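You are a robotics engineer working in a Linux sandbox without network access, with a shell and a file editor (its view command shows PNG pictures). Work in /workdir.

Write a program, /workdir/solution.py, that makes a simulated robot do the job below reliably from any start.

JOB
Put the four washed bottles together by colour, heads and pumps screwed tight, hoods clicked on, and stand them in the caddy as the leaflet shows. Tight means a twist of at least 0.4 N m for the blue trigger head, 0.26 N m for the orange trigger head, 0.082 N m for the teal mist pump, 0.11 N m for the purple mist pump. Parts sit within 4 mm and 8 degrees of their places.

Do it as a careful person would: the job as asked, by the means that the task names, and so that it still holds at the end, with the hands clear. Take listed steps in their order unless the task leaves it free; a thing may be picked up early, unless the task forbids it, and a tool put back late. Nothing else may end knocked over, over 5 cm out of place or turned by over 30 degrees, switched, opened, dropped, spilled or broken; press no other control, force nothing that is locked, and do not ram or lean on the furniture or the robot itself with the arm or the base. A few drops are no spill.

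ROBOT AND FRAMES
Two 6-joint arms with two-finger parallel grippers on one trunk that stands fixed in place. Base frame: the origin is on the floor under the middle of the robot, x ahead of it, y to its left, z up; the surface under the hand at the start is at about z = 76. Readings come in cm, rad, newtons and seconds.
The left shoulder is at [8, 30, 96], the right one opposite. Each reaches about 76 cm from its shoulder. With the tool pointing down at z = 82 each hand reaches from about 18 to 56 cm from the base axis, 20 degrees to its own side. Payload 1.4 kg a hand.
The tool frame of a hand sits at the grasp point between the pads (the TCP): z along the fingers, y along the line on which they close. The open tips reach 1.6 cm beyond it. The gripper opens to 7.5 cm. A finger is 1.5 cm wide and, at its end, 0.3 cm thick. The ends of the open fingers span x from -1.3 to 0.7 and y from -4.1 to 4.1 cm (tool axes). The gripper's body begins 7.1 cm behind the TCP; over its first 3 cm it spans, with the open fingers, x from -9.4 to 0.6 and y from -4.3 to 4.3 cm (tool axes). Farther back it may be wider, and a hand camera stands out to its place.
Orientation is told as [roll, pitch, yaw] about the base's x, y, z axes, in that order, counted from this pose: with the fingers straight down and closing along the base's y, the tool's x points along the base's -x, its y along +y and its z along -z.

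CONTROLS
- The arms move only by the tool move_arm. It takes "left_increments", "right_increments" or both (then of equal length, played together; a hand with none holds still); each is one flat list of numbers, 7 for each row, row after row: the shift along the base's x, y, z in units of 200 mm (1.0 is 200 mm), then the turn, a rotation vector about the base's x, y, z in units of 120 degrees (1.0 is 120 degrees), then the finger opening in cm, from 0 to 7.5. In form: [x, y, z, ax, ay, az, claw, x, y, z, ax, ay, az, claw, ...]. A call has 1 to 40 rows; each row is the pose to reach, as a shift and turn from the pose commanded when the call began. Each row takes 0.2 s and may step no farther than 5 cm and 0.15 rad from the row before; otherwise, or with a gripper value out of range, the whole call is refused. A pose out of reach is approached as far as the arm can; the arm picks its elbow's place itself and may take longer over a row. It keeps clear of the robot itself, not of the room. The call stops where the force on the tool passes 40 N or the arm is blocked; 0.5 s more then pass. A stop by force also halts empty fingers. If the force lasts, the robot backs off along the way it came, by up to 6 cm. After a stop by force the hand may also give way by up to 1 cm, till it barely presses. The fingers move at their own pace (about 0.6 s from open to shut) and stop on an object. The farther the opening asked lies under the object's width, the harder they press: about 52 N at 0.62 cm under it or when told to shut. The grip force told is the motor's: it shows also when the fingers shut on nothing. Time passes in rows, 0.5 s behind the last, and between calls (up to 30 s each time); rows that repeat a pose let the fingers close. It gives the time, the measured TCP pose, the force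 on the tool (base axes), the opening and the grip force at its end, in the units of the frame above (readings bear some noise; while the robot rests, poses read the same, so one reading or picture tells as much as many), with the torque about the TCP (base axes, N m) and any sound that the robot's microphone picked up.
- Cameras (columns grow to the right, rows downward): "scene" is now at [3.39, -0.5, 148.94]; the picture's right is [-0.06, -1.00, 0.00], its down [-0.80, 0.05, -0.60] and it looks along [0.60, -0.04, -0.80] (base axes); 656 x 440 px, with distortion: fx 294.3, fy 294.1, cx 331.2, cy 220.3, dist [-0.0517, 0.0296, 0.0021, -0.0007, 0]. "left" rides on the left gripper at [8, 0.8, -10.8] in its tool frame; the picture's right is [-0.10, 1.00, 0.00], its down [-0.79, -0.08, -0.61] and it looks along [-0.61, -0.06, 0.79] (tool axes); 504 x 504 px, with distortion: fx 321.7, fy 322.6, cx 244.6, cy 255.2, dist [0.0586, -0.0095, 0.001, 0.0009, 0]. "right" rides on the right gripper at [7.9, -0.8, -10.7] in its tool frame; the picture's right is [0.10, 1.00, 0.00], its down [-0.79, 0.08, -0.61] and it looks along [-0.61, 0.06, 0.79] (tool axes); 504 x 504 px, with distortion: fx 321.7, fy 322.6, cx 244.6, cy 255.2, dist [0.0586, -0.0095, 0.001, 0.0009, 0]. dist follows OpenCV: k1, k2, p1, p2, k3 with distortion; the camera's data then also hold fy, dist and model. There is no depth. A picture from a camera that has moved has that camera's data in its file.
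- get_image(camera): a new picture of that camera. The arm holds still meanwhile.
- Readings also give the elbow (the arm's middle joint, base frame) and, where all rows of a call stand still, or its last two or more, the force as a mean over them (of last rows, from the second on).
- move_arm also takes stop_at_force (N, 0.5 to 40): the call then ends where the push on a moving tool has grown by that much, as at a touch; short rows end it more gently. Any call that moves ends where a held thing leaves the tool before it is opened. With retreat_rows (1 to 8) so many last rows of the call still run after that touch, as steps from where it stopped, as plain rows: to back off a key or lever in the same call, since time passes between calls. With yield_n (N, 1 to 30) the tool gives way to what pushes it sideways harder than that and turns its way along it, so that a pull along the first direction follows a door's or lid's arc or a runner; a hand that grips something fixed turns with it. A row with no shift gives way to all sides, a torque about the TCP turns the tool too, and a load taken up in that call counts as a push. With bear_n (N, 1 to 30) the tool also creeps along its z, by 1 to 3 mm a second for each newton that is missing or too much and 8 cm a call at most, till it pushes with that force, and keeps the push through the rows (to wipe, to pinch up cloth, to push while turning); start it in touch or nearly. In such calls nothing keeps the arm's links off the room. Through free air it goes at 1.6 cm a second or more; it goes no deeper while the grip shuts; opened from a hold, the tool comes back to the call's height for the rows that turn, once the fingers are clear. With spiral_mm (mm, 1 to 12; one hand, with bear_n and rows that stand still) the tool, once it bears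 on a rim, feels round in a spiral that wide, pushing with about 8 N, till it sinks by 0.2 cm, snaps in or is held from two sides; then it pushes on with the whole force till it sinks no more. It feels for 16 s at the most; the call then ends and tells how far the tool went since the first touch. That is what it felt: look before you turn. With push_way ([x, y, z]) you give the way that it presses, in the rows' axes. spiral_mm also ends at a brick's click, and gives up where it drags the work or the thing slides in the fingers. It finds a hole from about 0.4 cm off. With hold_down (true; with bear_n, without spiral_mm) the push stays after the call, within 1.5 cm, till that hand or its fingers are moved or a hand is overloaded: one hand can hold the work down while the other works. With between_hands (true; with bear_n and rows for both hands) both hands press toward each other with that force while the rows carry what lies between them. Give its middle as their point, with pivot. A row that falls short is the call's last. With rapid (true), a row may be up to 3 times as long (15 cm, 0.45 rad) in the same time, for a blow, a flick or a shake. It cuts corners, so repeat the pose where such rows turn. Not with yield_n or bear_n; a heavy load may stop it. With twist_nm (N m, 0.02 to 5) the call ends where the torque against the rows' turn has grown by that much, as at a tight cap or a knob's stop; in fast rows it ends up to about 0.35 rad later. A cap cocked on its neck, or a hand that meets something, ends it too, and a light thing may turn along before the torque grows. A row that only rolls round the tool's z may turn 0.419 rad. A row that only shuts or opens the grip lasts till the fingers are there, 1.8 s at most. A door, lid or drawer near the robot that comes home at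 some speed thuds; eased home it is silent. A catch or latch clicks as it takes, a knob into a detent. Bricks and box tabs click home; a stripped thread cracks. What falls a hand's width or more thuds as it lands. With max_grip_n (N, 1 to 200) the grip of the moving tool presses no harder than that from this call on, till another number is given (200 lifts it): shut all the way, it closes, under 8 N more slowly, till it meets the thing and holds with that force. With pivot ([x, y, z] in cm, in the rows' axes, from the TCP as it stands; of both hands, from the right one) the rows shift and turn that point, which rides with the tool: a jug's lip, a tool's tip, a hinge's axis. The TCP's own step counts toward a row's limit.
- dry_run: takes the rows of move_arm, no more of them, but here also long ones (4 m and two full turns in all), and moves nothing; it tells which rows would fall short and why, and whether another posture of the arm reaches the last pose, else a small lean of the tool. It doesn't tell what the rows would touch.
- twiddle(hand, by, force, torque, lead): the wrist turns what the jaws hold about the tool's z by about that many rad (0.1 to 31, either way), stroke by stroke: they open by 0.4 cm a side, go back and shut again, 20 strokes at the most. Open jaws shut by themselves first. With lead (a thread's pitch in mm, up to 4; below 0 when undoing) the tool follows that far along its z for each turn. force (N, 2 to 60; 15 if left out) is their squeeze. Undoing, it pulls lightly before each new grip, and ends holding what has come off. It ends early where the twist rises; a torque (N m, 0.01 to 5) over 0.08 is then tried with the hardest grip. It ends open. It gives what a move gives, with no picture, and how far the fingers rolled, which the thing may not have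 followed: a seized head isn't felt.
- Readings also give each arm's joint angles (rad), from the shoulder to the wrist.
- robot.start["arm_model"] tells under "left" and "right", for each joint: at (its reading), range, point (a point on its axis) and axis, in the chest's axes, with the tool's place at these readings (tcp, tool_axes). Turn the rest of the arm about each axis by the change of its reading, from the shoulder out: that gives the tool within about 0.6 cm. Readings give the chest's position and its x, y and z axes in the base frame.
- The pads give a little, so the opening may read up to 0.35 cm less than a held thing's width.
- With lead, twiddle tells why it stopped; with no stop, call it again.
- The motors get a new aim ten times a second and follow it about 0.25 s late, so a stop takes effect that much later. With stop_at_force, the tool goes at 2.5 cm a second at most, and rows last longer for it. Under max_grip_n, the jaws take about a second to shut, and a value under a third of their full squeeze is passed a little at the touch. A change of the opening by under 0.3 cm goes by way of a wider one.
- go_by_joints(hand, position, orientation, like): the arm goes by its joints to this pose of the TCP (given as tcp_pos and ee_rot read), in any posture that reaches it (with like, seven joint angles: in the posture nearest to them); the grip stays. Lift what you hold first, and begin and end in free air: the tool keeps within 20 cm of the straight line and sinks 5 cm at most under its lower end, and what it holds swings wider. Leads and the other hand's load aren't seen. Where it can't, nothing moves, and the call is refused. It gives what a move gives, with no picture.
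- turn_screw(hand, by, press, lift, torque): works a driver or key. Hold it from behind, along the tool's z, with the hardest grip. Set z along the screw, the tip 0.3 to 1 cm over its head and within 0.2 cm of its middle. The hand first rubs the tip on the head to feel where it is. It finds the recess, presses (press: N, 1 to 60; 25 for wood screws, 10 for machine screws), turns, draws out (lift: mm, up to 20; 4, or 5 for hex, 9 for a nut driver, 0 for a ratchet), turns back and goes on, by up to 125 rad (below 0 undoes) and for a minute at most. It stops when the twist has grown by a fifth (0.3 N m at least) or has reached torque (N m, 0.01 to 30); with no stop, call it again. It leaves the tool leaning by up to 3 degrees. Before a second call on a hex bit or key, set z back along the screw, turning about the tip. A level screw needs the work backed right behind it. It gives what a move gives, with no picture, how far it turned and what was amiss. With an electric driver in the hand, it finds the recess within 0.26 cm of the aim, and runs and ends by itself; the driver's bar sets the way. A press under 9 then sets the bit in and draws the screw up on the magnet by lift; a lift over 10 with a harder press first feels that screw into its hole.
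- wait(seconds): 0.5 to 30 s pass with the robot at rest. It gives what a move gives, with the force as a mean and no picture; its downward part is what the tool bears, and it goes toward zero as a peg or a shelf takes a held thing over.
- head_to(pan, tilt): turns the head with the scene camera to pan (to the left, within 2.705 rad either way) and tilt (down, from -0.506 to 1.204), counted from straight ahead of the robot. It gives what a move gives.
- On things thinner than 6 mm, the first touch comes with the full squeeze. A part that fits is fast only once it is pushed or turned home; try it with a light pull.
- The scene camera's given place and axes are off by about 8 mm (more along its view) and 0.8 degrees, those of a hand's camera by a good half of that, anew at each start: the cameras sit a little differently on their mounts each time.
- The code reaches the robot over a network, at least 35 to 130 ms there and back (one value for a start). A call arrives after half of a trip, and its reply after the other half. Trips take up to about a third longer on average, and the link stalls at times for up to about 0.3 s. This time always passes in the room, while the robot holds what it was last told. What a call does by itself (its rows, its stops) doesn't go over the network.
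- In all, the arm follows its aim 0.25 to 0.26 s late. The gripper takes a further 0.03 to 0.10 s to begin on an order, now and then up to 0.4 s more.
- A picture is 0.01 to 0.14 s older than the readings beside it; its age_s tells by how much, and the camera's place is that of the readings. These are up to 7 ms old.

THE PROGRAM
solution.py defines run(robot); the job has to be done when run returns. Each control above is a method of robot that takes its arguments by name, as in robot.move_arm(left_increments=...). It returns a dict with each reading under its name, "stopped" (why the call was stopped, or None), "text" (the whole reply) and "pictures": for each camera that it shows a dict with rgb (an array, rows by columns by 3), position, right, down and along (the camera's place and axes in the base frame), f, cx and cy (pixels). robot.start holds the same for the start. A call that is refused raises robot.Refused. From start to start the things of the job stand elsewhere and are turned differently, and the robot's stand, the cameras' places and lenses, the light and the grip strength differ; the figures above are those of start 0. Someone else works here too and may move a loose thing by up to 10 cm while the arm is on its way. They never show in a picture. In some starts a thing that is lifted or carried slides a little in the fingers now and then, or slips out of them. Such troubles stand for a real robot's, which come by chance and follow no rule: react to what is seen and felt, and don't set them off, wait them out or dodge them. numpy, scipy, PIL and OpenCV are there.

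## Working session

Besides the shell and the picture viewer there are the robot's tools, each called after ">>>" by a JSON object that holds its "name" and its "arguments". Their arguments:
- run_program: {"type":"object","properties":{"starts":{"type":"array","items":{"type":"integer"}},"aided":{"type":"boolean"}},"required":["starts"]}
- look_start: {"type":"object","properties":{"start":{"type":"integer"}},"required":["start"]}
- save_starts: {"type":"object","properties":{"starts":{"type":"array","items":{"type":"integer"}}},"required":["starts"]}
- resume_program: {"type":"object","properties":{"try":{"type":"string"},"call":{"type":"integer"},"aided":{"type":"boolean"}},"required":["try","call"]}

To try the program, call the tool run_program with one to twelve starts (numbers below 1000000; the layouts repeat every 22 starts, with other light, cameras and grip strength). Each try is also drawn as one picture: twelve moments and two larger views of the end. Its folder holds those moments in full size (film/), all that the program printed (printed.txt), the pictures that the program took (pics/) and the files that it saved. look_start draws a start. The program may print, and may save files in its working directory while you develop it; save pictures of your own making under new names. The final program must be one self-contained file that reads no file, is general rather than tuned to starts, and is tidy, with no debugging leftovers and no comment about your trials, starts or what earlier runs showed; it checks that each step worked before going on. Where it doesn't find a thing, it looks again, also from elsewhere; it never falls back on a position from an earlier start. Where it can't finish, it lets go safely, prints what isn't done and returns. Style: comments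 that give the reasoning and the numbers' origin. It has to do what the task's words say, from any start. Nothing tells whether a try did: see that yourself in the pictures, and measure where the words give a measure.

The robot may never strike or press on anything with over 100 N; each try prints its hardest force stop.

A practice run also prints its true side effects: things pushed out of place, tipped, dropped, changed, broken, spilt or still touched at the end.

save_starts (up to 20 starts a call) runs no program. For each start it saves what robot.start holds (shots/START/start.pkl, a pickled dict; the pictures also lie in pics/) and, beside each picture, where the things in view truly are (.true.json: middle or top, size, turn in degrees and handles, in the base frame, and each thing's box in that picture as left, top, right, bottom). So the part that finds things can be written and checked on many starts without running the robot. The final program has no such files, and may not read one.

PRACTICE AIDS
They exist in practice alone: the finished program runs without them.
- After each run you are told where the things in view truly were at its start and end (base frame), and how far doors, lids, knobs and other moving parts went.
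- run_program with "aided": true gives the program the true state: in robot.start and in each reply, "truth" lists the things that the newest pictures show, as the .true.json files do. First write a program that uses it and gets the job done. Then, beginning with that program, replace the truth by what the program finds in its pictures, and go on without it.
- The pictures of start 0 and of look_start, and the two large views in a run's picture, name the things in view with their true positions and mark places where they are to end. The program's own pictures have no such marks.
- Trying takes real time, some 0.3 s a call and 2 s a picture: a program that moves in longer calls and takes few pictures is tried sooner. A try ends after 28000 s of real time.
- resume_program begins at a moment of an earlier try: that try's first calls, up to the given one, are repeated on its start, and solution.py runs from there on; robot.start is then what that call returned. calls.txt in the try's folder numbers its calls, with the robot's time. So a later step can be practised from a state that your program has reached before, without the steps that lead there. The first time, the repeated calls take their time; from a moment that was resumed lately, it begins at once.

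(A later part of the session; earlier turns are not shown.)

```bash
cd /workdir; cat src/a_geom.py src/b_arm.py
```

```text
import itertools
from functools import lru_cache

import cv2
import numpy as np
from scipy.spatial import ConvexHull
from scipy.spatial.transform import Rotation

cv2.setNumThreads(1)
RNG = np.random.default_rng(0)
DEG = np.pi / 180
UP = np.array([0.0, 0.0, 1.0])
norm = np.linalg.norm


class Failed(Exception):
    """A step did not work; the caller looks again and tries anew."""


# ---------------------------------------------------------------------------------------------
# Poses are 4 x 4 matrices in cm. Most helpers also take stacks of them.
# ---------------------------------------------------------------------------------------------

def unit(v):
    v = np.asarray(v, float)
    return v / np.maximum(norm(v, axis=-1, keepdims=True), 1e-9)


def rot(vector):
    vector = np.asarray(vector, float)
    return Rotation.from_rotvec(vector.reshape(-1, 3)).as_matrix().reshape(vector.shape + (3,))


def rotvec(R):
    return Rotation.from_matrix(R.reshape(-1, 3, 3)).as_rotvec().reshape(R.shape[:-1])


def pose(p=(0, 0, 0), R=np.eye(3)):
    p, R = np.asarray(p, float), np.asarray(R, float)
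    T = np.zeros(np.broadcast_shapes(p.shape[:-1], R.shape[:-2]) + (4, 4))
    T[..., :3, :3], T[..., :3, 3], T[..., 3, 3] = R, p, 1
    return T


def spin(axis, angle):
    """The pose that turns by angle about coordinate axis 0, 1 or 2."""
    angle = np.asarray(angle, float)
    T = np.zeros(angle.shape + (4, 4))
    i, j = (axis + 1) % 3, (axis + 2) % 3
    T[..., axis, axis] = T[..., 3, 3] = 1
    T[..., i, i] = T[..., j, j] = np.cos(angle)
    T[..., j, i], T[..., i, j] = np.sin(angle), -np.sin(angle)
    return T


def inv(T):
    R = np.swapaxes(T[..., :3, :3], -1, -2)
    return pose(-(R @ T[..., :3, 3:])[..., 0], R)


def carry(T, points):
    """Points of a body at pose T, in the frame that T is given in."""
    return points @ np.swapaxes(T[..., :3, :3], -1, -2) + T[..., None, :3, 3]


def at(T, point):
    return T[..., :3, :3] @ np.asarray(point, float) + T[..., :3, 3]


def shifted(T, by):
    return pose(by) @ T


def nudged(T, step, pivot):
    """T after a shift step[:3] and a turn step[3:] about pivot, both in the outer frame's axes."""
    R = rot(step[..., 3:])
    return pose(pivot + step[..., :3] - (R @ pivot[..., None])[..., 0], R) @ T


def step_between(A, B, pivot):
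    """The step with which nudged() takes A to B."""
    D = B @ inv(A)
    return np.concatenate([at(D, pivot) - pivot, rotvec(D[..., :3, :3])], -1)


def blend(A, B, parts):
    """Poses on the straight way from A to B."""
    pivot = A[:3, 3]
    return nudged(A, np.outer(parts, step_between(A, B, pivot)), pivot)


def swing(a, b):
    """The shortest rotation that takes direction a to b."""
    axis = np.cross(a, b)
    return rot(unit(axis) * np.arctan2(norm(axis, axis=-1), np.sum(a * b, -1))[..., None])


def angle(a, b):
    return np.arccos(np.clip(np.sum(unit(a) * unit(b), -1), -1, 1))


def wrap(a):
    return (a + np.pi) % (2 * np.pi) - np.pi


def spread(shift, turn):
    """Covariance of a step from its standard deviations in cm and degrees."""
    return np.diag(np.r_[np.ones(3) * shift, np.ones(3) * turn * DEG] ** 2)


# ---------------------------------------------------------------------------------------------
# Shapes are unions of convex solids. The same model serves for collision tests, for what hides
# what, and for the outlines that are matched with the pictures.
# ---------------------------------------------------------------------------------------------

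def box(xs, ys, zs):
    return np.array(list(itertools.product(xs, ys, zs)), float)


def ring(radius, z, centre=(0, 0), sides=20):
    a = np.arange(sides) * 2 * np.pi / sides
    return np.c_[centre[0] + radius * np.cos(a), centre[1] + radius * np.sin(a), np.full(sides, z)]


def lathe(profile, centre=(0, 0), sides=20):
    return np.vstack([ring(r, z, centre, sides) for r, z in profile])


def slab(outline, half_width):
    """An (x, z) outline drawn out to both sides along y."""
    return np.array([(x, y, z) for x, z in outline for y in (-half_width, half_width)], float)


def plate(xs, ys, zs, corner):
    """A box with rounded upright corners."""
    centres = itertools.product((xs[0] + corner, xs[1] - corner), (ys[0] + corner, ys[1] - corner))
    return np.vstack([ring(corner, z, c, 12) for c in centres for z in zs])


class Solid:
    def __init__(self, points, paint=''):
        hull = ConvexHull(points)
        self.paint, self.corners = paint, points[hull.vertices]
        self.low, self.high = points.min(0), points.max(0)
        self.planes = np.unique(hull.equations.round(4) + 0.0, axis=0)
        self.triangles, normals = points[hull.simplices], hull.equations[:, :3]
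        self.edges = []  # both ends, then the normals of both faces
        for face, others in enumerate(hull.neighbors):
            for k, other in enumerate(others):
                if face < other and normals[face] @ normals[other] < 0.9999:
                    ends = np.delete(self.triangles[face], k, 0)
                    self.edges.append([*ends, normals[face], normals[other]])

    def gap(self, points):
        """Distance to the solid, below zero inside. Off a corner it errs on the near side."""
        outside = norm(np.maximum(np.maximum(self.low - points, points - self.high), 0), axis=1)
        faces = (points @ self.planes[:, :3].T + self.planes[:, 3]).max(1)
        return np.where(faces > 0, np.maximum(faces, outside), faces)

    def entry(self, eye, rays, grow):
        """The multiple of each ray at which it enters the solid, or infinity."""
        found = np.full(len(rays), np.inf)
        middle = (self.low + self.high) / 2 - eye
        radius = norm(self.high - self.low) / 2 + abs(grow)
        near = np.flatnonzero(middle @ middle - (unit(rays) @ middle) ** 2 < radius ** 2)
        slope = rays[near] @ self.planes[:, :3].T
        slope[slope == 0] = 1e-9
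        t = (grow - self.planes[:, :3] @ eye - self.planes[:, 3]) / slope
        enter = np.where(slope < 0, t, -np.inf).max(1)
        leave = np.where(slope > 0, t, np.inf).min(1)
        found[near] = np.where((enter < leave) & (enter > 0), enter, np.inf)
        return found

    def skin(self, spacing):
        """Points about evenly spread over the surface, corners first."""
        dense = [self.corners]
        for a, b, c in self.triangles:
            n = int(2 * max(norm(b - a), norm(c - a), norm(c - b)) / spacing) + 2
            u, v = np.mgrid[0:1:n * 1j, 0:1:n * 1j].reshape(2, -1, 1)
            dense.append((a + u * (b - a) + v * (c - a))[(u + v)[:, 0] < 1.001])
        dense = np.vstack(dense)
        return dense[np.sort(np.unique(np.round(dense / spacing), axis=0, return_index=True)[1])]


class Shape:
    def __init__(self, solids, marks=()):
        """marks are closed lines on an upward face, such as a hole's rim."""
        self.solids = solids
        edges, paints = [], []
        for solid in filter(lambda s: s.paint, solids):
            # Where two solids of one paint butt, nothing shows.
            a, b, n1, n2 = np.array(solid.edges).transpose(1, 0, 2)
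            shown = np.ones(len(a), bool)
            for other in solids:
                if other is not solid and other.paint == solid.paint:
                    for way in (1, -1):
                        shown &= other.gap((a + b) / 2 + 0.03 * way * unit(n1 - n2)) > -0.005
            edges += list(itertools.compress(solid.edges, shown))
            paints += [solid.paint] * shown.sum()
        for line in marks:
            edges += [[a, b, UP, UP] for a, b in zip(line, np.roll(line, 1, 0))]
            paints += ['mark'] * len(line)
        self.edges, self.paints = np.array(edges).reshape(-1, 4, 3), np.array(paints)
        bend = np.sum(self.edges[:, 2] * self.edges[:, 3], 1)
        self.sharp = (bend < np.cos(55 * DEG)) | (self.paints == 'mark')
        self.corners = np.vstack([s.corners for s in solids])
        self.low, self.high = self.corners.min(0), self.corners.max(0)
        bulk = np.vstack([s.corners for s in solids if s.paint != 'tube'])
        self.centre = (bulk.min(0) + bulk.max(0)) / 2 * UP

    def gap(self, T, points, reach=3.0):
        """Distance of each point from the shape at pose T, capped at reach."""
        found = np.full(len(points), reach)
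        outer = carry(T, self.corners)
        near = np.flatnonzero(within(points, outer.min(0) - reach, outer.max(0) + reach))
        local = carry(inv(T), points[near])
        for solid in self.solids if len(near) else ():
            inside = within(local, solid.low - reach, solid.high + reach)
            found[near[inside]] = np.minimum(found[near[inside]], solid.gap(local[inside]))
        return found

    def entry(self, T, eye, rays, grow=0.0):
        eye, rays = at(inv(T), eye), rays @ T[:3, :3]
        return np.min([s.entry(eye, rays, grow) for s in self.solids], 0)

    def outline(self, eye, step):
        """Points on the silhouette and the creases that face eye, step rad apart as it sees them,
        with their edge's direction, the way out of the solid and the paint inside the edge."""
        a, b, n1, n2 = self.edges.transpose(1, 0, 2)
        faces1, faces2 = np.sum(n1 * (eye - a), 1) > 0, np.sum(n2 * (eye - a), 1) > 0
        rim = faces1 != faces2
        span = np.where(rim | (self.sharp & faces1), angle(a - eye, b - eye), 0)
        ends = np.cumsum(span)
        stops = np.arange(step / 2, ends[-1], step)
        i = np.searchsorted(ends, stops)
        part = 1 - (ends[i] - stops) / span[i]
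        far_a, far_b = norm(a[i] - eye, axis=1), norm(b[i] - eye, axis=1)
        part = (part * far_a / (part * far_a + (1 - part) * far_b))[:, None]
        return (a[i] + part * (b[i] - a[i]), unit(b[i] - a[i]), n1[i] + n2[i],
                np.where(rim[i], self.paints[i], 'crease'))

    @lru_cache(None)
    def skin(self, spacing):
        return np.vstack([s.skin(spacing) for s in self.solids])


def within(points, low, high):
    inside = (points[:, 2] > low[2]) & (points[:, 2] < high[2])
    for k in (0, 1):
        inside &= (points[:, k] > low[k]) & (points[:, k] < high[k])
    return inside


# ---------------------------------------------------------------------------------------------
# Arm kinematics. Lengths and joint ranges are those of robot.start["arm_model"]; the joint that
# cannot move is left out. A yaw joint carries three parallel pitch joints, then a side bend and
# a roll whose axes meet in the wrist point, so the inverse has a closed form.
# ---------------------------------------------------------------------------------------------

SIDE = {'left': 1, 'right': -1}
OTHER = {'left': 'right', 'right': 'left'}
JOINT_LOW = np.array([-2.583, -1.536, 0.035, -1.536, 0.035, -2.059])
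JOINT_HIGH = np.array([3.019, 2.059, 3.054, 1.536, 3.107, 2.059])
UPPER_ARM, FOREARM, FOREARM_KINK, WRIST_LINK = 26.4, 25.22, 0.2402, 7.39
WRIST = np.array([-4.37, 0, -16.66])  # the wrist point in the tool frame
TOOL_DOWN = np.diag([-1.0, 1, -1, 1])


def chain(hand, q):
    """Shoulder, elbow, last pitch joint and wrist point, and the tool's pose."""
    q, s = np.moveaxis(np.asarray(q, float), -1, 0), SIDE[hand]
    azimuth, pitch = -s * q[0], q[1] + q[2] + q[3]

    def link(length, a):
        return length * np.stack([np.sin(a) * np.cos(azimuth), np.sin(a) * np.sin(azimuth), np.cos(a)], -1)
    links = [link(2, np.pi / 2 + 0 * pitch) + [6, 30 * s, 96], link(UPPER_ARM, q[1]),
             link(FOREARM, q[1] + q[2] - FOREARM_KINK), link(WRIST_LINK, pitch)]
    joints = np.cumsum(np.stack(links, -2), -2)
    T = spin(2, azimuth) @ spin(1, pitch - np.pi) @ spin(0, s * (q[4] - np.pi / 2)) @ spin(2, s * q[5]) @ TOOL_DOWN
    T[..., :3, 3] = joints[..., 3, :] - T[..., :3, :3] @ WRIST
    return joints, T


def forward(hand, q):
    return chain(hand, q)[1]


def inverse(hand, T):
    """Joint angles for a tool pose. Out of reach, the elbow comes out beyond its range."""
    s = SIDE[hand]
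    x, y, h = np.moveaxis(at(T, WRIST) - [6, 30 * s, 96], -1, 0)
    azimuth = np.arctan2(y, x)
    local = spin(2, -azimuth) @ T
    pitch = np.arctan2(local[..., 0, 2], local[..., 2, 2]) % (2 * np.pi)
    bend = np.arcsin(np.clip(local[..., 1, 2], -1, 1))
    rest = spin(0, -bend) @ spin(1, np.pi - pitch) @ local @ TOOL_DOWN
    r, h = np.hypot(x, y) - 2 - WRIST_LINK * np.sin(pitch), h - WRIST_LINK * np.cos(pitch)
    fold = (r * r + h * h - UPPER_ARM ** 2 - FOREARM ** 2) / (2 * UPPER_ARM * FOREARM)
    elbow = np.arccos(np.clip(fold, -1, 1))
    shoulder = np.arctan2(r, h) - np.arctan2(FOREARM * np.sin(elbow), UPPER_ARM + FOREARM * np.cos(elbow))
    elbow = np.where(fold < 1, elbow + FOREARM_KINK, -fold)
    return np.stack([-s * azimuth, shoulder, elbow, pitch - shoulder - elbow, np.pi / 2 + s * bend,
                     s * np.arctan2(rest[..., 1, 0], rest[..., 0, 0])], -1)


def leeway(q):
    """How far, in rad, a posture is from a joint's end, a straight elbow or the wrist's dead point."""
    ends = np.minimum(q - JOINT_LOW, JOINT_HIGH - q).min(-1)
    return np.minimum(ends, np.minimum((q[..., 2] - FOREARM_KINK - 0.1) * 0.6, 1.4 - abs(q[..., 4] - np.pi / 2)))
```

```bash
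cd /workdir; cat src/c_models.py src/e_calib.py
```

```text
# ---------------------------------------------------------------------------------------------
# The robot's own shape, in the tool frame, as measured in pictures of it.
# ---------------------------------------------------------------------------------------------

def finger(side):
    """One finger with its inner face at y = 0. A section is z, then the spans in x and y."""
    sections = [box(xs, np.multiply(ys, side), [z]) for z, xs, ys in (
        (1.40, (-0.60, 0.68), (-0.03, 0.22)), (-1.42, (-2.94, 0.80), (0.05, 0.63)),
        (-5.07, (-5.96, 0.82), (0.16, 2.13)), (-5.9, (-7.4, 0.82), (0.2, 2.4)), (-8.5, (-9.5, 0.82), (0.2, 2.4)))]
    shape = Shape([Solid(np.vstack(sections[0:2]), 'dark'), Solid(np.vstack(sections[1:3]), 'dark'),
                   Solid(np.vstack(sections[2:]))])
    shape.sharp[:] = False  # black on black: only the silhouette shows
    return shape


FINGERS = {side: finger(side) for side in (1, -1)}
PALM = Shape([Solid(box((-9.4, 0.9), (-4.4, 4.4), (-9.3, -6.3))),
              Solid(lathe([(3.0, -20), (3.0, -9)], WRIST[:2], 12))])
MOUNT = {hand: pose([7.96, 0.79 * s, -10.73]) @ spin(2, 0.0997 * s) @ spin(1, -0.6575) @ spin(2, np.pi / 2)
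         for hand, s in SIDE.items()}
CAMERA_BODY = {hand: Shape([Solid(carry(MOUNT[hand], box((-1.4, 1.4), (-1.4, 1.4), (-1.7, 0.6)))),
                            Solid(box((-2, 7.5), (-1.2, 1.2), (-11.7, -10.3)))]) for hand in SIDE}


def fingers(T, opening):
    return [(shape, T @ pose([0, side * opening / 2, 0])) for side, shape in FINGERS.items()]


# ---------------------------------------------------------------------------------------------
# The furniture of the job, in the kit frame: the origin lies on the floor under the caddy's
# middle. Mat, racks, leaflet and tray keep their places round the caddy. Sizes are measured
# from pictures, to about half a millimetre.
# ---------------------------------------------------------------------------------------------

BENCH_TOP, MAT_TOP, CADDY_TOP = 76.0, 76.6, 80.2
MAT_X, MAT_Y = (-17, 13), (-38, 38)
BENCH_X, BENCH_Y = (-20.5, 51), (-78, 62)
# The leaflet's order from left to right, with each hole's y and radius.
HOLES = {'blue': (10.2, 2.9), 'teal': (2.8, 2.0), 'purple': (-2.8, 1.7), 'orange': (-10.2, 2.65)}


def rack(xs, ys, top):
    legs = [Solid(box(xs, (y - 0.2, y + 0.2), (MAT_TOP, top - 0.4)), 'leg') for y in (ys[0] + 0.45, ys[1] - 0.45)]
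    return Shape([Solid(plate(xs, ys, (top - 0.4, top), 0.4), 'grey')] + legs)


CADDY = Shape([Solid(plate((-4.12, 4.12), (-14, 14), (CADDY_TOP - 0.05, CADDY_TOP), 0.8), 'white'),
               Solid(box((-4.0, 4.0), (-13.7, 13.7), (MAT_TOP, CADDY_TOP - 0.05)))],
              [ring(radius, CADDY_TOP, (0, y), 32) for y, radius in HOLES.values()])
PUMP_RACK = rack((-6.2, -1.8), (-30, -17), 84.4)
HEAD_RACK = rack((4.3, 8.7), (-36, -16), 86.6)
MAT = Shape([Solid(box(MAT_X, MAT_Y, (MAT_TOP - 0.05, MAT_TOP)), 'mat')])
LEAFLET = Shape([Solid(slab([(14.3, 76.7), (29.3, 102.7), (29.35, 102.65), (14.35, 76.65)], 21.1) - [0, 15, 0], 'white'),
                 Solid(slab([(14.5, 76), (29.3, 102), (33.7, 76)], 20.8) - [0, 15, 0])])
TRAY_POSE = pose([21.7, -54.3, 0]) @ spin(2, 3 * DEG)
TRAY_RIM = Shape([Solid(plate((-12.15, 12.15), (-16.7, 16.7), (77.92, 77.97), 2.3), 'tray')])
TRAY = Shape([Solid(box(xs, ys, (BENCH_TOP, top))) for xs, ys, top in (
    ((-12.1, -11.2), (-16.5, 16.5), 78), ((11.2, 12.1), (-16.5, 16.5), 78), ((-12, 12), (-16.7, -15.7), 78),
    ((-12, 12), (15.7, 16.7), 78), ((-12, 12), (-16.5, 16.5), 76.3))])
BENCH = Shape([Solid(box(BENCH_X, BENCH_Y, (BENCH_TOP - 0.05, BENCH_TOP)), 'bench')])
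HOME = np.eye(4)
FURNITURE = [(shape, HOME) for shape in (CADDY, PUMP_RACK, HEAD_RACK, LEAFLET)]
LANDMARKS = FURNITURE + [(MAT, HOME), (BENCH, HOME), (TRAY_RIM, TRAY_POSE)]
# Sponge, basin, funnel, soap, beaker and brush as generous drums, then the wall and the side table.
CLUTTER = [(Shape([Solid(lathe([(radius, BENCH_TOP), (radius, BENCH_TOP + height)], (x, y), 10))]), HOME)
           for x, y, radius, height in ((20.5, 53, 6.3, 3.5), (43, 47, 14, 11), (36, 11, 4.5, 10),
                                        (46, 21.5, 4.5, 17), (47, -56, 4.5, 11), (46, -69, 6, 5))]
CLUTTER += [(Shape([Solid(box(*spans))]), HOME) for spans in (((51, 70), (-99, 99), (70, 170)),
                                                              ((-20, 20), (62, 99), (70, 81)))]
FIXTURES = FURNITURE + CLUTTER + [(TRAY, TRAY_POSE)]


def ground(points, border=0.0):
    """Height of the mat or the bench under points."""
    x, y = points[..., 0], points[..., 1]
    on_mat = (x > MAT_X[0] - border) & (x < MAT_X[1] + border) & (abs(y) < MAT_Y[1] + border)
    return np.where(on_mat, MAT_TOP, BENCH_TOP)


# ---------------------------------------------------------------------------------------------
# The parts. Each has its z along its axis, from a bottle's bottom or the lower rim of a collar
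# or hood; a trigger head's nozzle points along its x.
# ---------------------------------------------------------------------------------------------

# Profile as (radius, z), then the neck's radius and the height of its lip.
BODIES = {
    'blue': ([(2.3, 0), (2.82, 0.5), (2.82, 4.9), (2.73, 6.5), (2.19, 8.3), (1.43, 10.3)], 1.21, 11.75),
    'orange': ([(2.03, 0), (2.56, 0.5), (2.56, 4.9), (2.46, 6.5), (2.08, 8.3), (1.39, 10.25)], 1.21, 11.75),
    'teal': ([(1.53, 0), (1.91, 0.4), (1.91, 6.1), (1.76, 6.6), (1.3, 7.1), (0.8, 7.5)], 0.74, 8.85),
    'purple': ([(1.23, 0), (1.62, 0.4), (1.62, 6.05), (1.56, 6.6), (1.23, 7.1), (0.8, 7.5)], 0.74, 8.85)}
CLOSURE = {'teal': 'pump', 'purple': 'pump', 'blue': 'head', 'orange': 'head'}
TUBE = {'pump': 6.8, 'head': 9.1}
SEAT = {'pump': 7.75, 'head': 10.25}  # a tight collar's lower rim above the bottle's bottom
HOOD_SEAT = SEAT['pump'] + 1.44


def pieces(kind, colour):
    """A part's solids as (points, paint), and its handles as (what, lowest z, highest z, width)."""
    if kind == 'body':
        profile, neck, lip = BODIES[colour]
        return ([(lathe(profile), colour), (lathe([(neck, profile[-1][1]), (neck, lip)]), colour)],
                [('body', 0.6, 6.3, 2 * profile[1][0]), ('neck', profile[-1][1] + 0.1, lip, 2 * neck)])
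    if kind == 'hood':
        return [(lathe([(1.09, 0), (1.09, 2.33)]), colour)], [('hood', 0, 2.33, 2.18)]
    if kind == 'pump':
        return ([(lathe([(1.17, 0), (1.17, 1.32), (1.05, 1.44)]), colour),
                 (lathe([(0.9, 1.44), (0.9, 1.76), (0.57, 1.93)]), 'white'),
                 (lathe([(0.57, 1.93), (0.57, 3.2)], sides=12), 'white'),
                 (lathe([(0.15, -TUBE[kind]), (0.15, 0)], sides=8), 'tube')],
                [('collar', 0, 1.35, 2.34)])
    shroud = [(-3.26, 3.75), (-3.23, 4.21), (-1.21, 5.16), (3.55, 5.16), (3.55, 4.12), (0.5, 3.56), (-1.5, 3.5)]
    knee = [(2.99, 2.1), (2.45, 2.0)]
    return ([(lathe([(1.66, 0), (1.66, 1.57), (1.51, 1.72)]), colour),
             (lathe([(1.06, 1.72), (0.95, 3.12)], sides=14), 'white'), (slab(shroud, 0.88), 'white'),
             (box((3.55, 4.5), (-0.61, 0.61), (4.22, 5.14)), colour),
             (slab([(2.21, 3.8), (3.1, 3.8)] + knee, 0.5), colour),
             (slab(knee + [(3.06, 0.99), (4.05, 0.23), (4.27, 0.45)], 0.5), colour),
             (lathe([(0.2, -TUBE[kind]), (0.2, 0)], sides=8), 'tube')],
            [('collar', 0, 1.6, 3.32), ('shroud', 3.6, 5.16, 1.76), ('tube', -TUBE[kind], -0.5, 0.4)])


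@lru_cache(None)
def model(colour, kinds):
    """The shape of one part, or of a bottle with further parts on it, with its handles."""
    solids, handles, marks = [], [], []
    for k, kind in enumerate(kinds):
        z = SEAT.get(kind, HOOD_SEAT) if k else 0
        own, grips = pieces(kind, colour)
        hidden = (('tube',) if k else ()) + (('white',) if 'hood' in kinds else ())
        solids += [Solid(points + z * UP, paint) for points, paint in own if paint not in hidden]
        handles += [(what, low + z, high + z, width) for what, low, high, width in grips
                    if len(kinds) == 1 or what in ('body', 'collar', 'shroud')]
    if kinds == ('body',):
        marks = [ring(BODIES[colour][1] - 0.06, BODIES[colour][2])]
    shape = Shape(solids, marks)
    shape.handles = handles
    return shape


# ---------------------------------------------------------------------------------------------
# Where a hand truly is. The readings are off by degrees, mostly as if each joint's zero were
# wrong, so a Kalman filter learns those offsets from every picture that shows the furniture.
# ---------------------------------------------------------------------------------------------

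class Calibration:
    """The state: joint offsets, a step of the arm's foot, a step of the tool, and the joints'
    play, which is forgotten as they move on. The spreads are those seen over many postures."""

    PLAY = 0.13 * DEG

    def __init__(self, hand, base):
        self.hand, self.base, self.mount = hand, base, MOUNT[hand]
        self.state, self.last = np.zeros(24), np.zeros(6)
        self.cover = np.diag(np.r_[[1.4 * DEG] * 4, [2 * DEG] * 2, [1.1] * 3, [0.5 * DEG] * 3,
                                   [0.06] * 3, [0.25 * DEG] * 3, [self.PLAY] * 6] ** 2)
        # Whatever the offsets, the fingertips are read nearly right in the middle of the workspace.
        q = inverse(hand, pose([40, 25 * SIDE[hand], 88]) @ TOOL_DOWN)
        self.learn(q, self.tool(q), np.linalg.inv(spread([0.9, 0.9, 0.6], 30)), self.tool(q)[:3, 3])

    def frames(self, state):
        return nudged(self.base, state[6:12], at(self.base, [40, 15 * SIDE[self.hand], 90])), \
            nudged(HOME, state[12:18], np.zeros(3)), state[:6] + state[18:]

    def tool(self, q, state=None):
        foot, tip, offsets = self.frames(self.state if state is None else state)
        return foot @ forward(self.hand, q + offsets) @ tip

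    def body(self, q):
        """The places of the joints and the tool's pose, for one posture or many."""
        foot, tip, offsets = self.frames(self.state)
        joints, T = chain(self.hand, q + offsets)
        return carry(foot, joints), foot @ T @ tip

    def posture(self, T):
        """The joint readings at which the tool truly is at T."""
        foot, tip, offsets = self.frames(self.state)
        return inverse(self.hand, inv(foot) @ T @ inv(tip)) - offsets

    def moved_to(self, q):
        keep = np.r_[np.ones(18), np.exp(-abs(q - self.last) / 0.15)]
        self.state, self.last = self.state * keep, q
        self.cover = self.cover * np.outer(keep, keep) + np.diag((1 - keep ** 2) * self.PLAY ** 2)

    def slope(self, q, pivot):
        T = self.tool(q)
        trials = np.array([self.tool(q, self.state + 1e-4 * e) for e in np.eye(24)])
        return step_between(T, trials, pivot).T / 1e-4

    def doubt(self, q, pivot):
        """Covariance of the tool's pose, as a step about pivot."""
        slope = self.slope(q, pivot)
        return slope @ self.cover @ slope.T

    def learn(self, q, T, weight, pivot):
        slope = self.slope(q, pivot)
        gain = self.cover @ slope.T @ np.linalg.inv(weight @ slope @ self.cover @ slope.T + np.eye(6)) @ weight
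        self.state = self.state + gain @ step_between(self.tool(q), T, pivot)
        self.cover = self.cover - gain @ slope @ self.cover
        self.cover = (self.cover + self.cover.T) / 2
```

```bash
cd /workdir; cat src/d_view.py
```

```text
# ---------------------------------------------------------------------------------------------
# Pictures, and fitting a shape's outline to them
# ---------------------------------------------------------------------------------------------

def camera_pose(picture):
    u, _, v = np.linalg.svd(np.c_[picture['right'], picture['down'], picture['along']])
    return pose(picture['position'], u @ v)


def sample(image, uv):
    """Bilinear values of an image at a 2-D array of pixel places."""
    return cv2.remap(image, uv.astype(np.float32), None, cv2.INTER_LINEAR, borderMode=cv2.BORDER_REPLICATE)


def lookup(image, uv):
    """Nearest values of an image at any array of pixel places; the border counts for all beyond."""
    u = np.clip(uv[..., 0] + 0.5, 0, image.shape[1] - 1).astype(np.int32)
    v = np.clip(uv[..., 1] + 0.5, 0, image.shape[0] - 1).astype(np.int32)
    return image[v, u]


class View:
    """An undistorted picture with its camera's pose."""

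    def __init__(self, picture, camera):
        self.pose, self.f = camera, picture['f']
        self.centre = np.array([picture['cx'], picture['cy']])
        lens = np.array([[self.f, 0, picture['cx']], [0, picture['fy'], picture['cy']], [0, 0, 1]])
        ideal = lens.copy()
        ideal[1, 1] = self.f
        self.size = np.array(picture['rgb'].shape[1::-1])
        maps = cv2.initUndistortRectifyMap(lens, np.array(picture['dist'], float), None, ideal,
                                           tuple(self.size), cv2.CV_32FC1)
        self.rgb = cv2.remap(np.float32(picture['rgb']), *maps, cv2.INTER_LINEAR, borderMode=cv2.BORDER_REPLICATE)
        # Logarithms make an edge equally strong in light and in shade. Colour counts more than
        # brightness, since shadows change only the latter.
        r, g, b = cv2.split(np.log(cv2.GaussianBlur(self.rgb, (0, 0), 0.7) + 30))
        self.tones = cv2.merge([(r + g + b) / 3, 1.3 * (r - g), 1.3 * (b - (r + g) / 2)])
        self.robot, self.cache = [], {}  # robot: (shape, pose in the camera's frame) of what it saw of itself

    def project(self, points):
        local = carry(inv(self.pose), points)
        depth = np.maximum(local[..., 2], 1e-3)
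        return local[..., :2] / depth[..., None] * self.f + self.centre, depth

    def rays(self, uv):
        return np.c_[(uv - self.centre) / self.f, np.ones(len(uv))] @ self.pose[:3, :3].T

    def shows(self, points, blockers, border=4):
        """Which points lie in the picture with nothing in front of them."""
        uv, depth = self.project(points)
        seen = (depth > 2) & (uv > border).all(1) & (uv < self.size - border).all(1)
        eye = self.pose[:3, 3]
        for shape, T, grow in blockers + [(s, self.pose @ T, grow) for s, T, grow in self.robot]:
            i = np.flatnonzero(seen)
            seen[i] = shape.entry(T, eye, points[i] - eye, grow) > 1
        return seen

    def edge_field(self, blur):
        """Thinned edges as complex numbers of twice their normal's angle, blurred. Matched with an
        outline's direction it is about 1 on an edge and averages out in print and other clutter."""
        if 'edges' not in self.cache:
            gx, gy = (cv2.Sobel(self.tones, cv2.CV_32F, *d, scale=1 / 8) for d in ((1, 0), (0, 1)))
            field = np.dstack([(gx * gx - gy * gy).sum(2), 2 * (gx * gy).sum(2)])
            power = cv2.magnitude(field[..., 0], field[..., 1]) + 1e-9
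            strength = np.sqrt(power)
            ridge = np.clip((strength - 0.75 * cv2.blur(strength, (7, 7))) / (strength + 0.02), 0, 1)
            self.cache['edges'] = field * (ridge / power)[..., None]
        if blur not in self.cache:
            field = cv2.GaussianBlur(self.cache['edges'], (0, 0), blur) * (1.6 * blur)
            field /= np.maximum(1, cv2.magnitude(field[..., 0], field[..., 1]))[..., None]
            field[[0, -1]] = field[:, [0, -1]] = 0
            self.cache[blur] = field[..., 0] + 1j * field[..., 1]
        return self.cache[blur]


class Trace:
    """The visible outline of some shapes in one view, and how it moves when they take a step."""

    def __init__(self, view, parts, pivot, blockers, pixels):
        self.view, eye, found = view, view.pose[:3, 3], []
        for shape, T in parts:
            points, along, out, paints = shape.outline(at(inv(T), eye), pixels / view.f)
            found.append((carry(T, points), along @ T[:3, :3].T, out @ T[:3, :3].T, paints))
        points, along, out, paints = map(np.concatenate, zip(*found))
        seen = view.shows(points, [(s, T, -0.03) for s, T in parts] + blockers)
        self.share = seen.mean() if len(seen) else 0
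        self.points, self.along, out, self.paints = points[seen], along[seen], out[seen], paints[seen]
        self.uv, depth = view.project(self.points)
        R = view.pose[:3, :3].T
        lens = (view.f * R[:2] - (self.uv - view.centre)[:, :, None] * R[2]) / depth[:, None, None]
        self.motion = np.concatenate([lens, np.cross((self.points - pivot)[:, None], lens)], 2)
        normal = unit((lens @ self.along[..., None])[:, ::-1, 0] * [1, -1])
        self.normal = normal * np.where(np.sum(normal * (lens @ out[..., None])[..., 0], 1) < 0, -1, 1)[:, None]
        self.slope = (self.normal[:, None] @ self.motion)[:, 0]

    def match(self, steps, blur):
        """Summed edge support for each of many trial steps."""
        uv = self.uv + (steps @ self.motion.reshape(-1, 6).T).reshape(len(steps), -1, 2)
        way = (self.normal[:, 0] - 1j * self.normal[:, 1]).astype(np.complex64) ** 2
        return (lookup(self.view.edge_field(blur), uv) @ way).real + self.view.paint_match(self, uv, blur)

    def profiles(self, reach):
        """Edge likelihood along each point's normal, in half pixels."""
        offsets = np.arange(-reach - 0.5, reach + 0.6, 0.5)
        uv = self.uv[:, None] + offsets[:, None] * self.normal[:, None]
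        aside = 1.2 * self.normal[:, None, ::-1] * [1, -1]
        tones = sum(sample(self.view.tones, uv + k * aside) for k in (-1, 0, 1)) / 3
        change = norm(tones[:, 2:] - tones[:, :-2], axis=2)
        crest = (change / cv2.dilate(change, np.ones((1, 9))).clip(1e-6)) ** 4
        return offsets[1:-1], crest * change ** 2 / (change ** 2 + 0.03 ** 2)


class Fit:
    """Moves parts (shapes with poses) as one body till their outline lies on the views' edges.

    cover is the covariance of the first guess, as a step about pivot. A wide one starts with a
    random search on blurred edges; the last stages settle to a fraction of a pixel. The results
    are move (the rigid correction), weight (its inverse covariance from the pictures alone),
    count (outline points in view) and support (the share of them that found an edge).
    """

    def __init__(self, views, parts, pivot, cover, blockers=(), pixels=5):
        self.views, self.parts, self.pivot, self.pixels = views, parts, pivot, pixels
        self.blockers, self.prior = list(blockers), np.linalg.inv(cover)
        self.move, self.weight, self.count, self.support = np.eye(4), np.zeros((6, 6)), 0, 0.0
        if self.trace():
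            self.search(cover)
        for widths in ((3, 2, 1.5), (1.5, 1, 0.8, 0.8)):
            if self.trace():
                self.settle(widths)

    def trace(self):
        self.step = step_between(np.eye(4), self.move, self.pivot)
        self.here = at(self.move, self.pivot)
        parts = [(shape, self.move @ T) for shape, T in self.parts]
        self.traces = [Trace(v, parts, self.here, self.blockers, self.pixels) for v in self.views]
        self.traces = [t for t in self.traces if len(t.uv) > 5]
        self.count = sum(len(t.uv) for t in self.traces)
        return self.count > 10

    def search(self, cover):
        slope = np.vstack([t.slope for t in self.traces])
        mean = np.zeros(6)
        for _ in range(8):
            pixels = np.sqrt(np.mean(np.sum(slope @ cover * slope, 1)))
            if pixels < 1.3:
                break
            blur = 8 if pixels > 16 else 4 if pixels > 6 else 2
            steps = mean + RNG.normal(size=(400, 6)) @ np.linalg.cholesky(cover).T
            steps[0] = mean
            # Neighbouring points err together, so the whole outline counts as 150 witnesses at most.
            score = sum(t.match(steps, blur) for t in self.traces) * min(1, 150 / self.count)
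            best = steps[np.argsort(0.5 * np.sum(steps @ self.prior * steps, 1) - score)[:20]]
            mean, cover = (best[0] + best[:8].mean(0)) / 2, 0.6 * np.cov(best.T) + 0.15 * cover
        self.move = nudged(self.move, mean, self.here)

    def settle(self, widths):
        offsets, likely = zip(*(t.profiles(2.5 * widths[0] + 1) for t in self.traces))
        offsets, likely = offsets[0], np.vstack(likely)
        slope, step = np.vstack([t.slope for t in self.traces]), np.zeros(6)
        for width in np.repeat(widths, 2):
            pull = likely * np.exp(-0.5 * ((offsets - (slope @ step)[:, None]) / width) ** 2)
            total = pull.sum(1) + 1e-9
            trust = (total / (total + 0.6)) ** 2 * min(1, 150 / self.count) / width ** 2
            self.weight = slope.T * trust @ slope
            step = np.linalg.solve(self.weight + self.prior,
                                   slope.T @ (trust * (pull @ offsets) / total) - self.prior @ self.step)
        self.found = total > 0.7
        self.support = self.found.mean()
        self.move = nudged(self.move, step, self.here)
```

```bash
cd /workdir; cat src/f_cell.py
```

```text
# ---------------------------------------------------------------------------------------------
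# The robot and what is known of the things round it
# ---------------------------------------------------------------------------------------------

FULL_OPEN = 7.5
PARKED = np.array([-0.9, -0.2, 1.7, 1.0, 1.57, 0.0])  # raised and swung aside, off the scene camera's view
# Pillars under the shoulders and the camera mast, in the base frame.
TRUNK = Shape([Solid(lathe([(radius, 70), (radius, top)], centre, 10))
               for centre, radius, top in (((6, 30), 6.5, 101), ((6, -30), 6.5, 101), ((0, 0), 6, 160))])
# The finger racks fill the foot of a hand camera's picture from side to side.
FINGER_RACKS = Shape([Solid(box((-9, 1), (-12, 12), (-9, -6.3)))])


class Thing:
    """A loose part. A bottle's kinds grow as further parts go on it."""

    def __init__(self, colour, kind):
        self.colour, self.kinds = colour, (kind,)
        self.pose = None
        self.cover = spread(0.5, 5)  # covariance of the pose, as a step about the thing's middle
        self.inspected = self.tight = self.stowed = False

    def __str__(self):
        return f"{self.colour} {'bottle' if len(self.kinds) > 1 else self.kinds[0]}"

    @property
    def shape(self):
        return model(self.colour, self.kinds)

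    @property
    def middle(self):
        return at(self.pose, self.shape.centre)

    @property
    def round(self):
        return 'head' not in self.kinds


class Arm(Calibration):
    def __init__(self, hand, base):
        super().__init__(hand, base)
        self.claw = FULL_OPEN  # the opening last asked for
        self.held = self.grip = None  # the thing in the fingers and its pose in the tool frame

    def read(self, reply):
        def value(name):
            return np.array(reply[f'{self.hand}_{name}'], float)
        self.reading = pose(value('tcp_pos'), Rotation.from_euler('xyz', value('ee_rot')).as_matrix()) @ TOOL_DOWN
        self.q = np.delete(value('joint angles'), 2)
        self.opening = float(value('opening'))
        self.force, self.torque = value('ft_force'), value('torque')
        self.moved_to(self.q)
        self.locate()

    def locate(self):
        self.pose = self.tool(self.q)
        if self.held:
            self.held.pose = self.pose @ self.grip

    def shapes(self, q=None, opening=None):
        """The arm as an obstacle."""
        joints, T = self.body(self.q if q is None else q)
        motor = joints[3] + np.outer([3.5, 9], self.motor_way(joints))
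        links = [(joints[0], joints[1], 4.5), (joints[1], joints[2], 4), (joints[2], joints[3], 3.8), (*motor, 3.8)]
        found = [(rod(round(norm(b - a)), radius), pose(a, swing(UP, unit(b - a)))) for a, b, radius in links]
        return found + fingers(T, self.opening if opening is None else opening) + [(PALM, T), (CAMERA_BODY[self.hand], T)]

    def motor_way(self, joints):
        """The side bend's motor stands off the wrist point along that joint's axis."""
        across = unit(np.cross(joints[..., 1, :] - joints[..., 0, :], joints[..., 2, :] - joints[..., 1, :]))
        return np.cross(unit(joints[..., 3, :] - joints[..., 2, :]), across)


@lru_cache(None)
def rod(length, radius):
    return Shape([Solid(lathe([(radius, -1), (radius, length + 1)], sides=8))])


class Cell:
    """Moves the arms, takes pictures, and keeps the poses of arms and things in the kit frame."""

    def __init__(self, robot):
        self.robot, self.things = robot, []
        self.arms = {hand: Arm(hand, HOME) for hand in SIDE}
        self.read(robot.start)

    def read(self, reply):
        self.reply = reply
        for arm in self.arms.values():
            arm.read(reply)
        return reply

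    def other(self, arm):
        return self.arms[OTHER[arm.hand]]

    def loose(self, *without):
        return [(t.shape, t.pose) for t in self.things if t.pose is not None and t not in without]

    def play(self, arm, postures, **options):
        """Runs through postures, one a row. Returns why the robot stopped, or None."""
        poses = forward(arm.hand, postures)
        while len(poses):
            # A call ends before half a turn, where its rotation vectors would flip.
            turns = rotvec(poses[:40, :3, :3] @ arm.reading[:3, :3].T)
            count = int(np.argmax(np.r_[norm(turns, axis=1) > 2.9, True]))
            rows = np.c_[(poses[:count, :3, 3] - arm.reading[:3, 3]) / 20, turns[:count] / (120 * DEG),
                         np.full(count, arm.claw)]
            self.read(self.robot.move_arm(**{f'{arm.hand}_increments': rows.ravel().tolist()}, **options))
            if self.reply['stopped']:
                return self.reply['stopped']
            poses = poses[count:]

    def follow(self, arm, path, speed=1.0, **options):
        """Follows a dense path of postures. At speed 1 a row goes 3.5 cm or 0.12 rad, well inside
        the rows' limits; the first and last rows are shorter, so as not to fling what is held."""
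        path = np.vstack([arm.q, path])
        T = forward(arm.hand, path)
        turns = norm(rotvec(T[1:, :3, :3] @ np.swapaxes(T[:-1, :3, :3], 1, 2)), axis=1)
        effort = np.max([norm(np.diff(T[:, :3, 3], axis=0), axis=1) / 3.5, turns / 0.12,
                         abs(np.diff(path, axis=0)).max(1) / 0.16], 0)
        effort = np.r_[0, np.cumsum(effort + 1e-9)] / speed
        steps = np.r_[0.5, np.ones(max(0, int(np.ceil(effort[-1])) - 1)), 0.5]
        stops = np.cumsum(steps) / steps.sum() * effort[-1]
        return self.play(arm, np.transpose([np.interp(stops, effort, joint) for joint in path.T]), **options)

    def line(self, arm, T, speed=0.35, **options):
        """Moves the tool straight to T."""
        path = arm.posture(blend(arm.pose, T, np.linspace(0, 1, 25)[1:]))
        if leeway(path).min() < min(0, leeway(arm.q)) - 0.02:
            raise Failed(f'the {arm.hand} arm cannot go straight there')
        return self.follow(arm, path, speed, **options)

    def settle(self, arm, T, tolerance=0.07):
        """The soft joints stop short; rows count from the last command, so asking for the rest helps."""
        for _ in range(3):
            error = step_between(arm.pose, T, T[:3, 3])
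            if norm(error[:3]) < tolerance and norm(error[3:]) < 0.7 * DEG:
                break
            self.line(arm, T)

    def jaws(self, arm, opening, force=200):
        arm.claw = float(np.clip(opening, 0, FULL_OPEN))
        self.read(self.robot.move_arm(**{f'{arm.hand}_increments': [0] * 6 + [arm.claw]}, max_grip_n=force))

    def picture(self, camera):
        return self.robot.get_image(camera=camera)['pictures'][camera]

    def hand_view(self, arm):
        """A picture from a hand. The furniture in it tells where that hand truly is."""
        view = View(self.picture(arm.hand), arm.pose @ arm.mount)
        tool = inv(arm.mount)
        view.robot = [(s, T, 0.12) for s, T in fingers(tool, arm.opening) + [(PALM, tool), (FINGER_RACKS, tool)]]
        blockers = [(s, T, 0.2) for s, T in self.loose() + self.other(arm).shapes()]
        pivot = arm.pose[:3, 3]
        doubt = 1.5 * arm.doubt(arm.q, pivot)
        tries = 4 if np.trace(doubt[:3, :3]) > 0.3 else 1
        fit = max((Fit([view], LANDMARKS, pivot, doubt, blockers) for _ in range(tries)), key=lambda f: f.support)
        if fit.support > 0.6 and fit.count > 50:
            arm.learn(arm.q, inv(fit.move) @ arm.pose, fit.weight / 2, pivot)
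            arm.locate()
        view.pose = arm.pose @ arm.mount
        self.dress(view, [self.other(arm)])
        return view

    def dress(self, view, arms):
        """Notes which parts of the robot stand in a view's way."""
        view.robot += [(s, inv(view.pose) @ T, 0.3) for arm in arms for s, T in arm.shapes()]

    def scene_view(self):
        picture = self.picture('scene')
        view = View(picture, self.arms['left'].base @ camera_pose(picture))
        self.dress(view, self.arms.values())
        blockers = [(s, T, 0.2) for s, T in self.loose()]
        fit = max((Fit([view], LANDMARKS, view.pose[:3, 3], spread(0.8, 0.8), blockers) for _ in range(2)),
                  key=lambda f: f.support)
        if fit.support > 0.6:
            view.pose = inv(fit.move) @ view.pose
        return view

    def find_kit(self):
        """Finds the caddy and its surroundings anywhere in front of the robot, and so the robot's
        place in the kit frame. The bench is level, which leaves x, y and the turn."""
        picture = self.picture('scene')
        view = View(picture, camera_pose(picture))
        self.dress(view, self.arms.values())
        best = None
        for x, y in itertools.product((42, 49, 56), (-19, -12, -5, 2, 9)):
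            kit = pose([x, y, 0])
            for cover in (spread([3, 3, 0.6], [0.6, 0.6, 2]), spread(0.6, 0.6)):
                fit = Fit([view], [(s, kit @ T) for s, T in LANDMARKS], at(kit, 78 * UP), cover)
                kit = fit.move @ kit
            if best is None or fit.support > best[0]:
                best = fit.support, kit
        if best[0] < 0.7:
            return False
        camera = inv(best[1]) @ view.pose
        turn = spin(2, rotvec(best[1][:3, :3].T)[2])
        base = shifted(turn, (camera[:3, 3] - at(turn, view.pose[:3, 3])) * [1, 1, 0])
        self.arms = {hand: Arm(hand, base) for hand in SIDE}
        self.read(self.reply)
        return True

    def find_fingers(self, arm):
        """A hand camera sits up to a centimetre from its nominal place; the open fingers show how."""
        view = View(self.picture(arm.hand), MOUNT[arm.hand])
        roots = [(Shape([Solid(box((-9.4, 1.5), (-9, 9), (-9, -5)))]), HOME, 0)]
        fit = max((Fit([view], fingers(HOME, arm.opening), view.pose[:3, 3], spread(0.45, 0.4), roots, 3)
                   for _ in range(4)), key=lambda f: f.support)
        arm.mount = inv(fit.move) @ view.pose
        return fit.support > 0.85
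```

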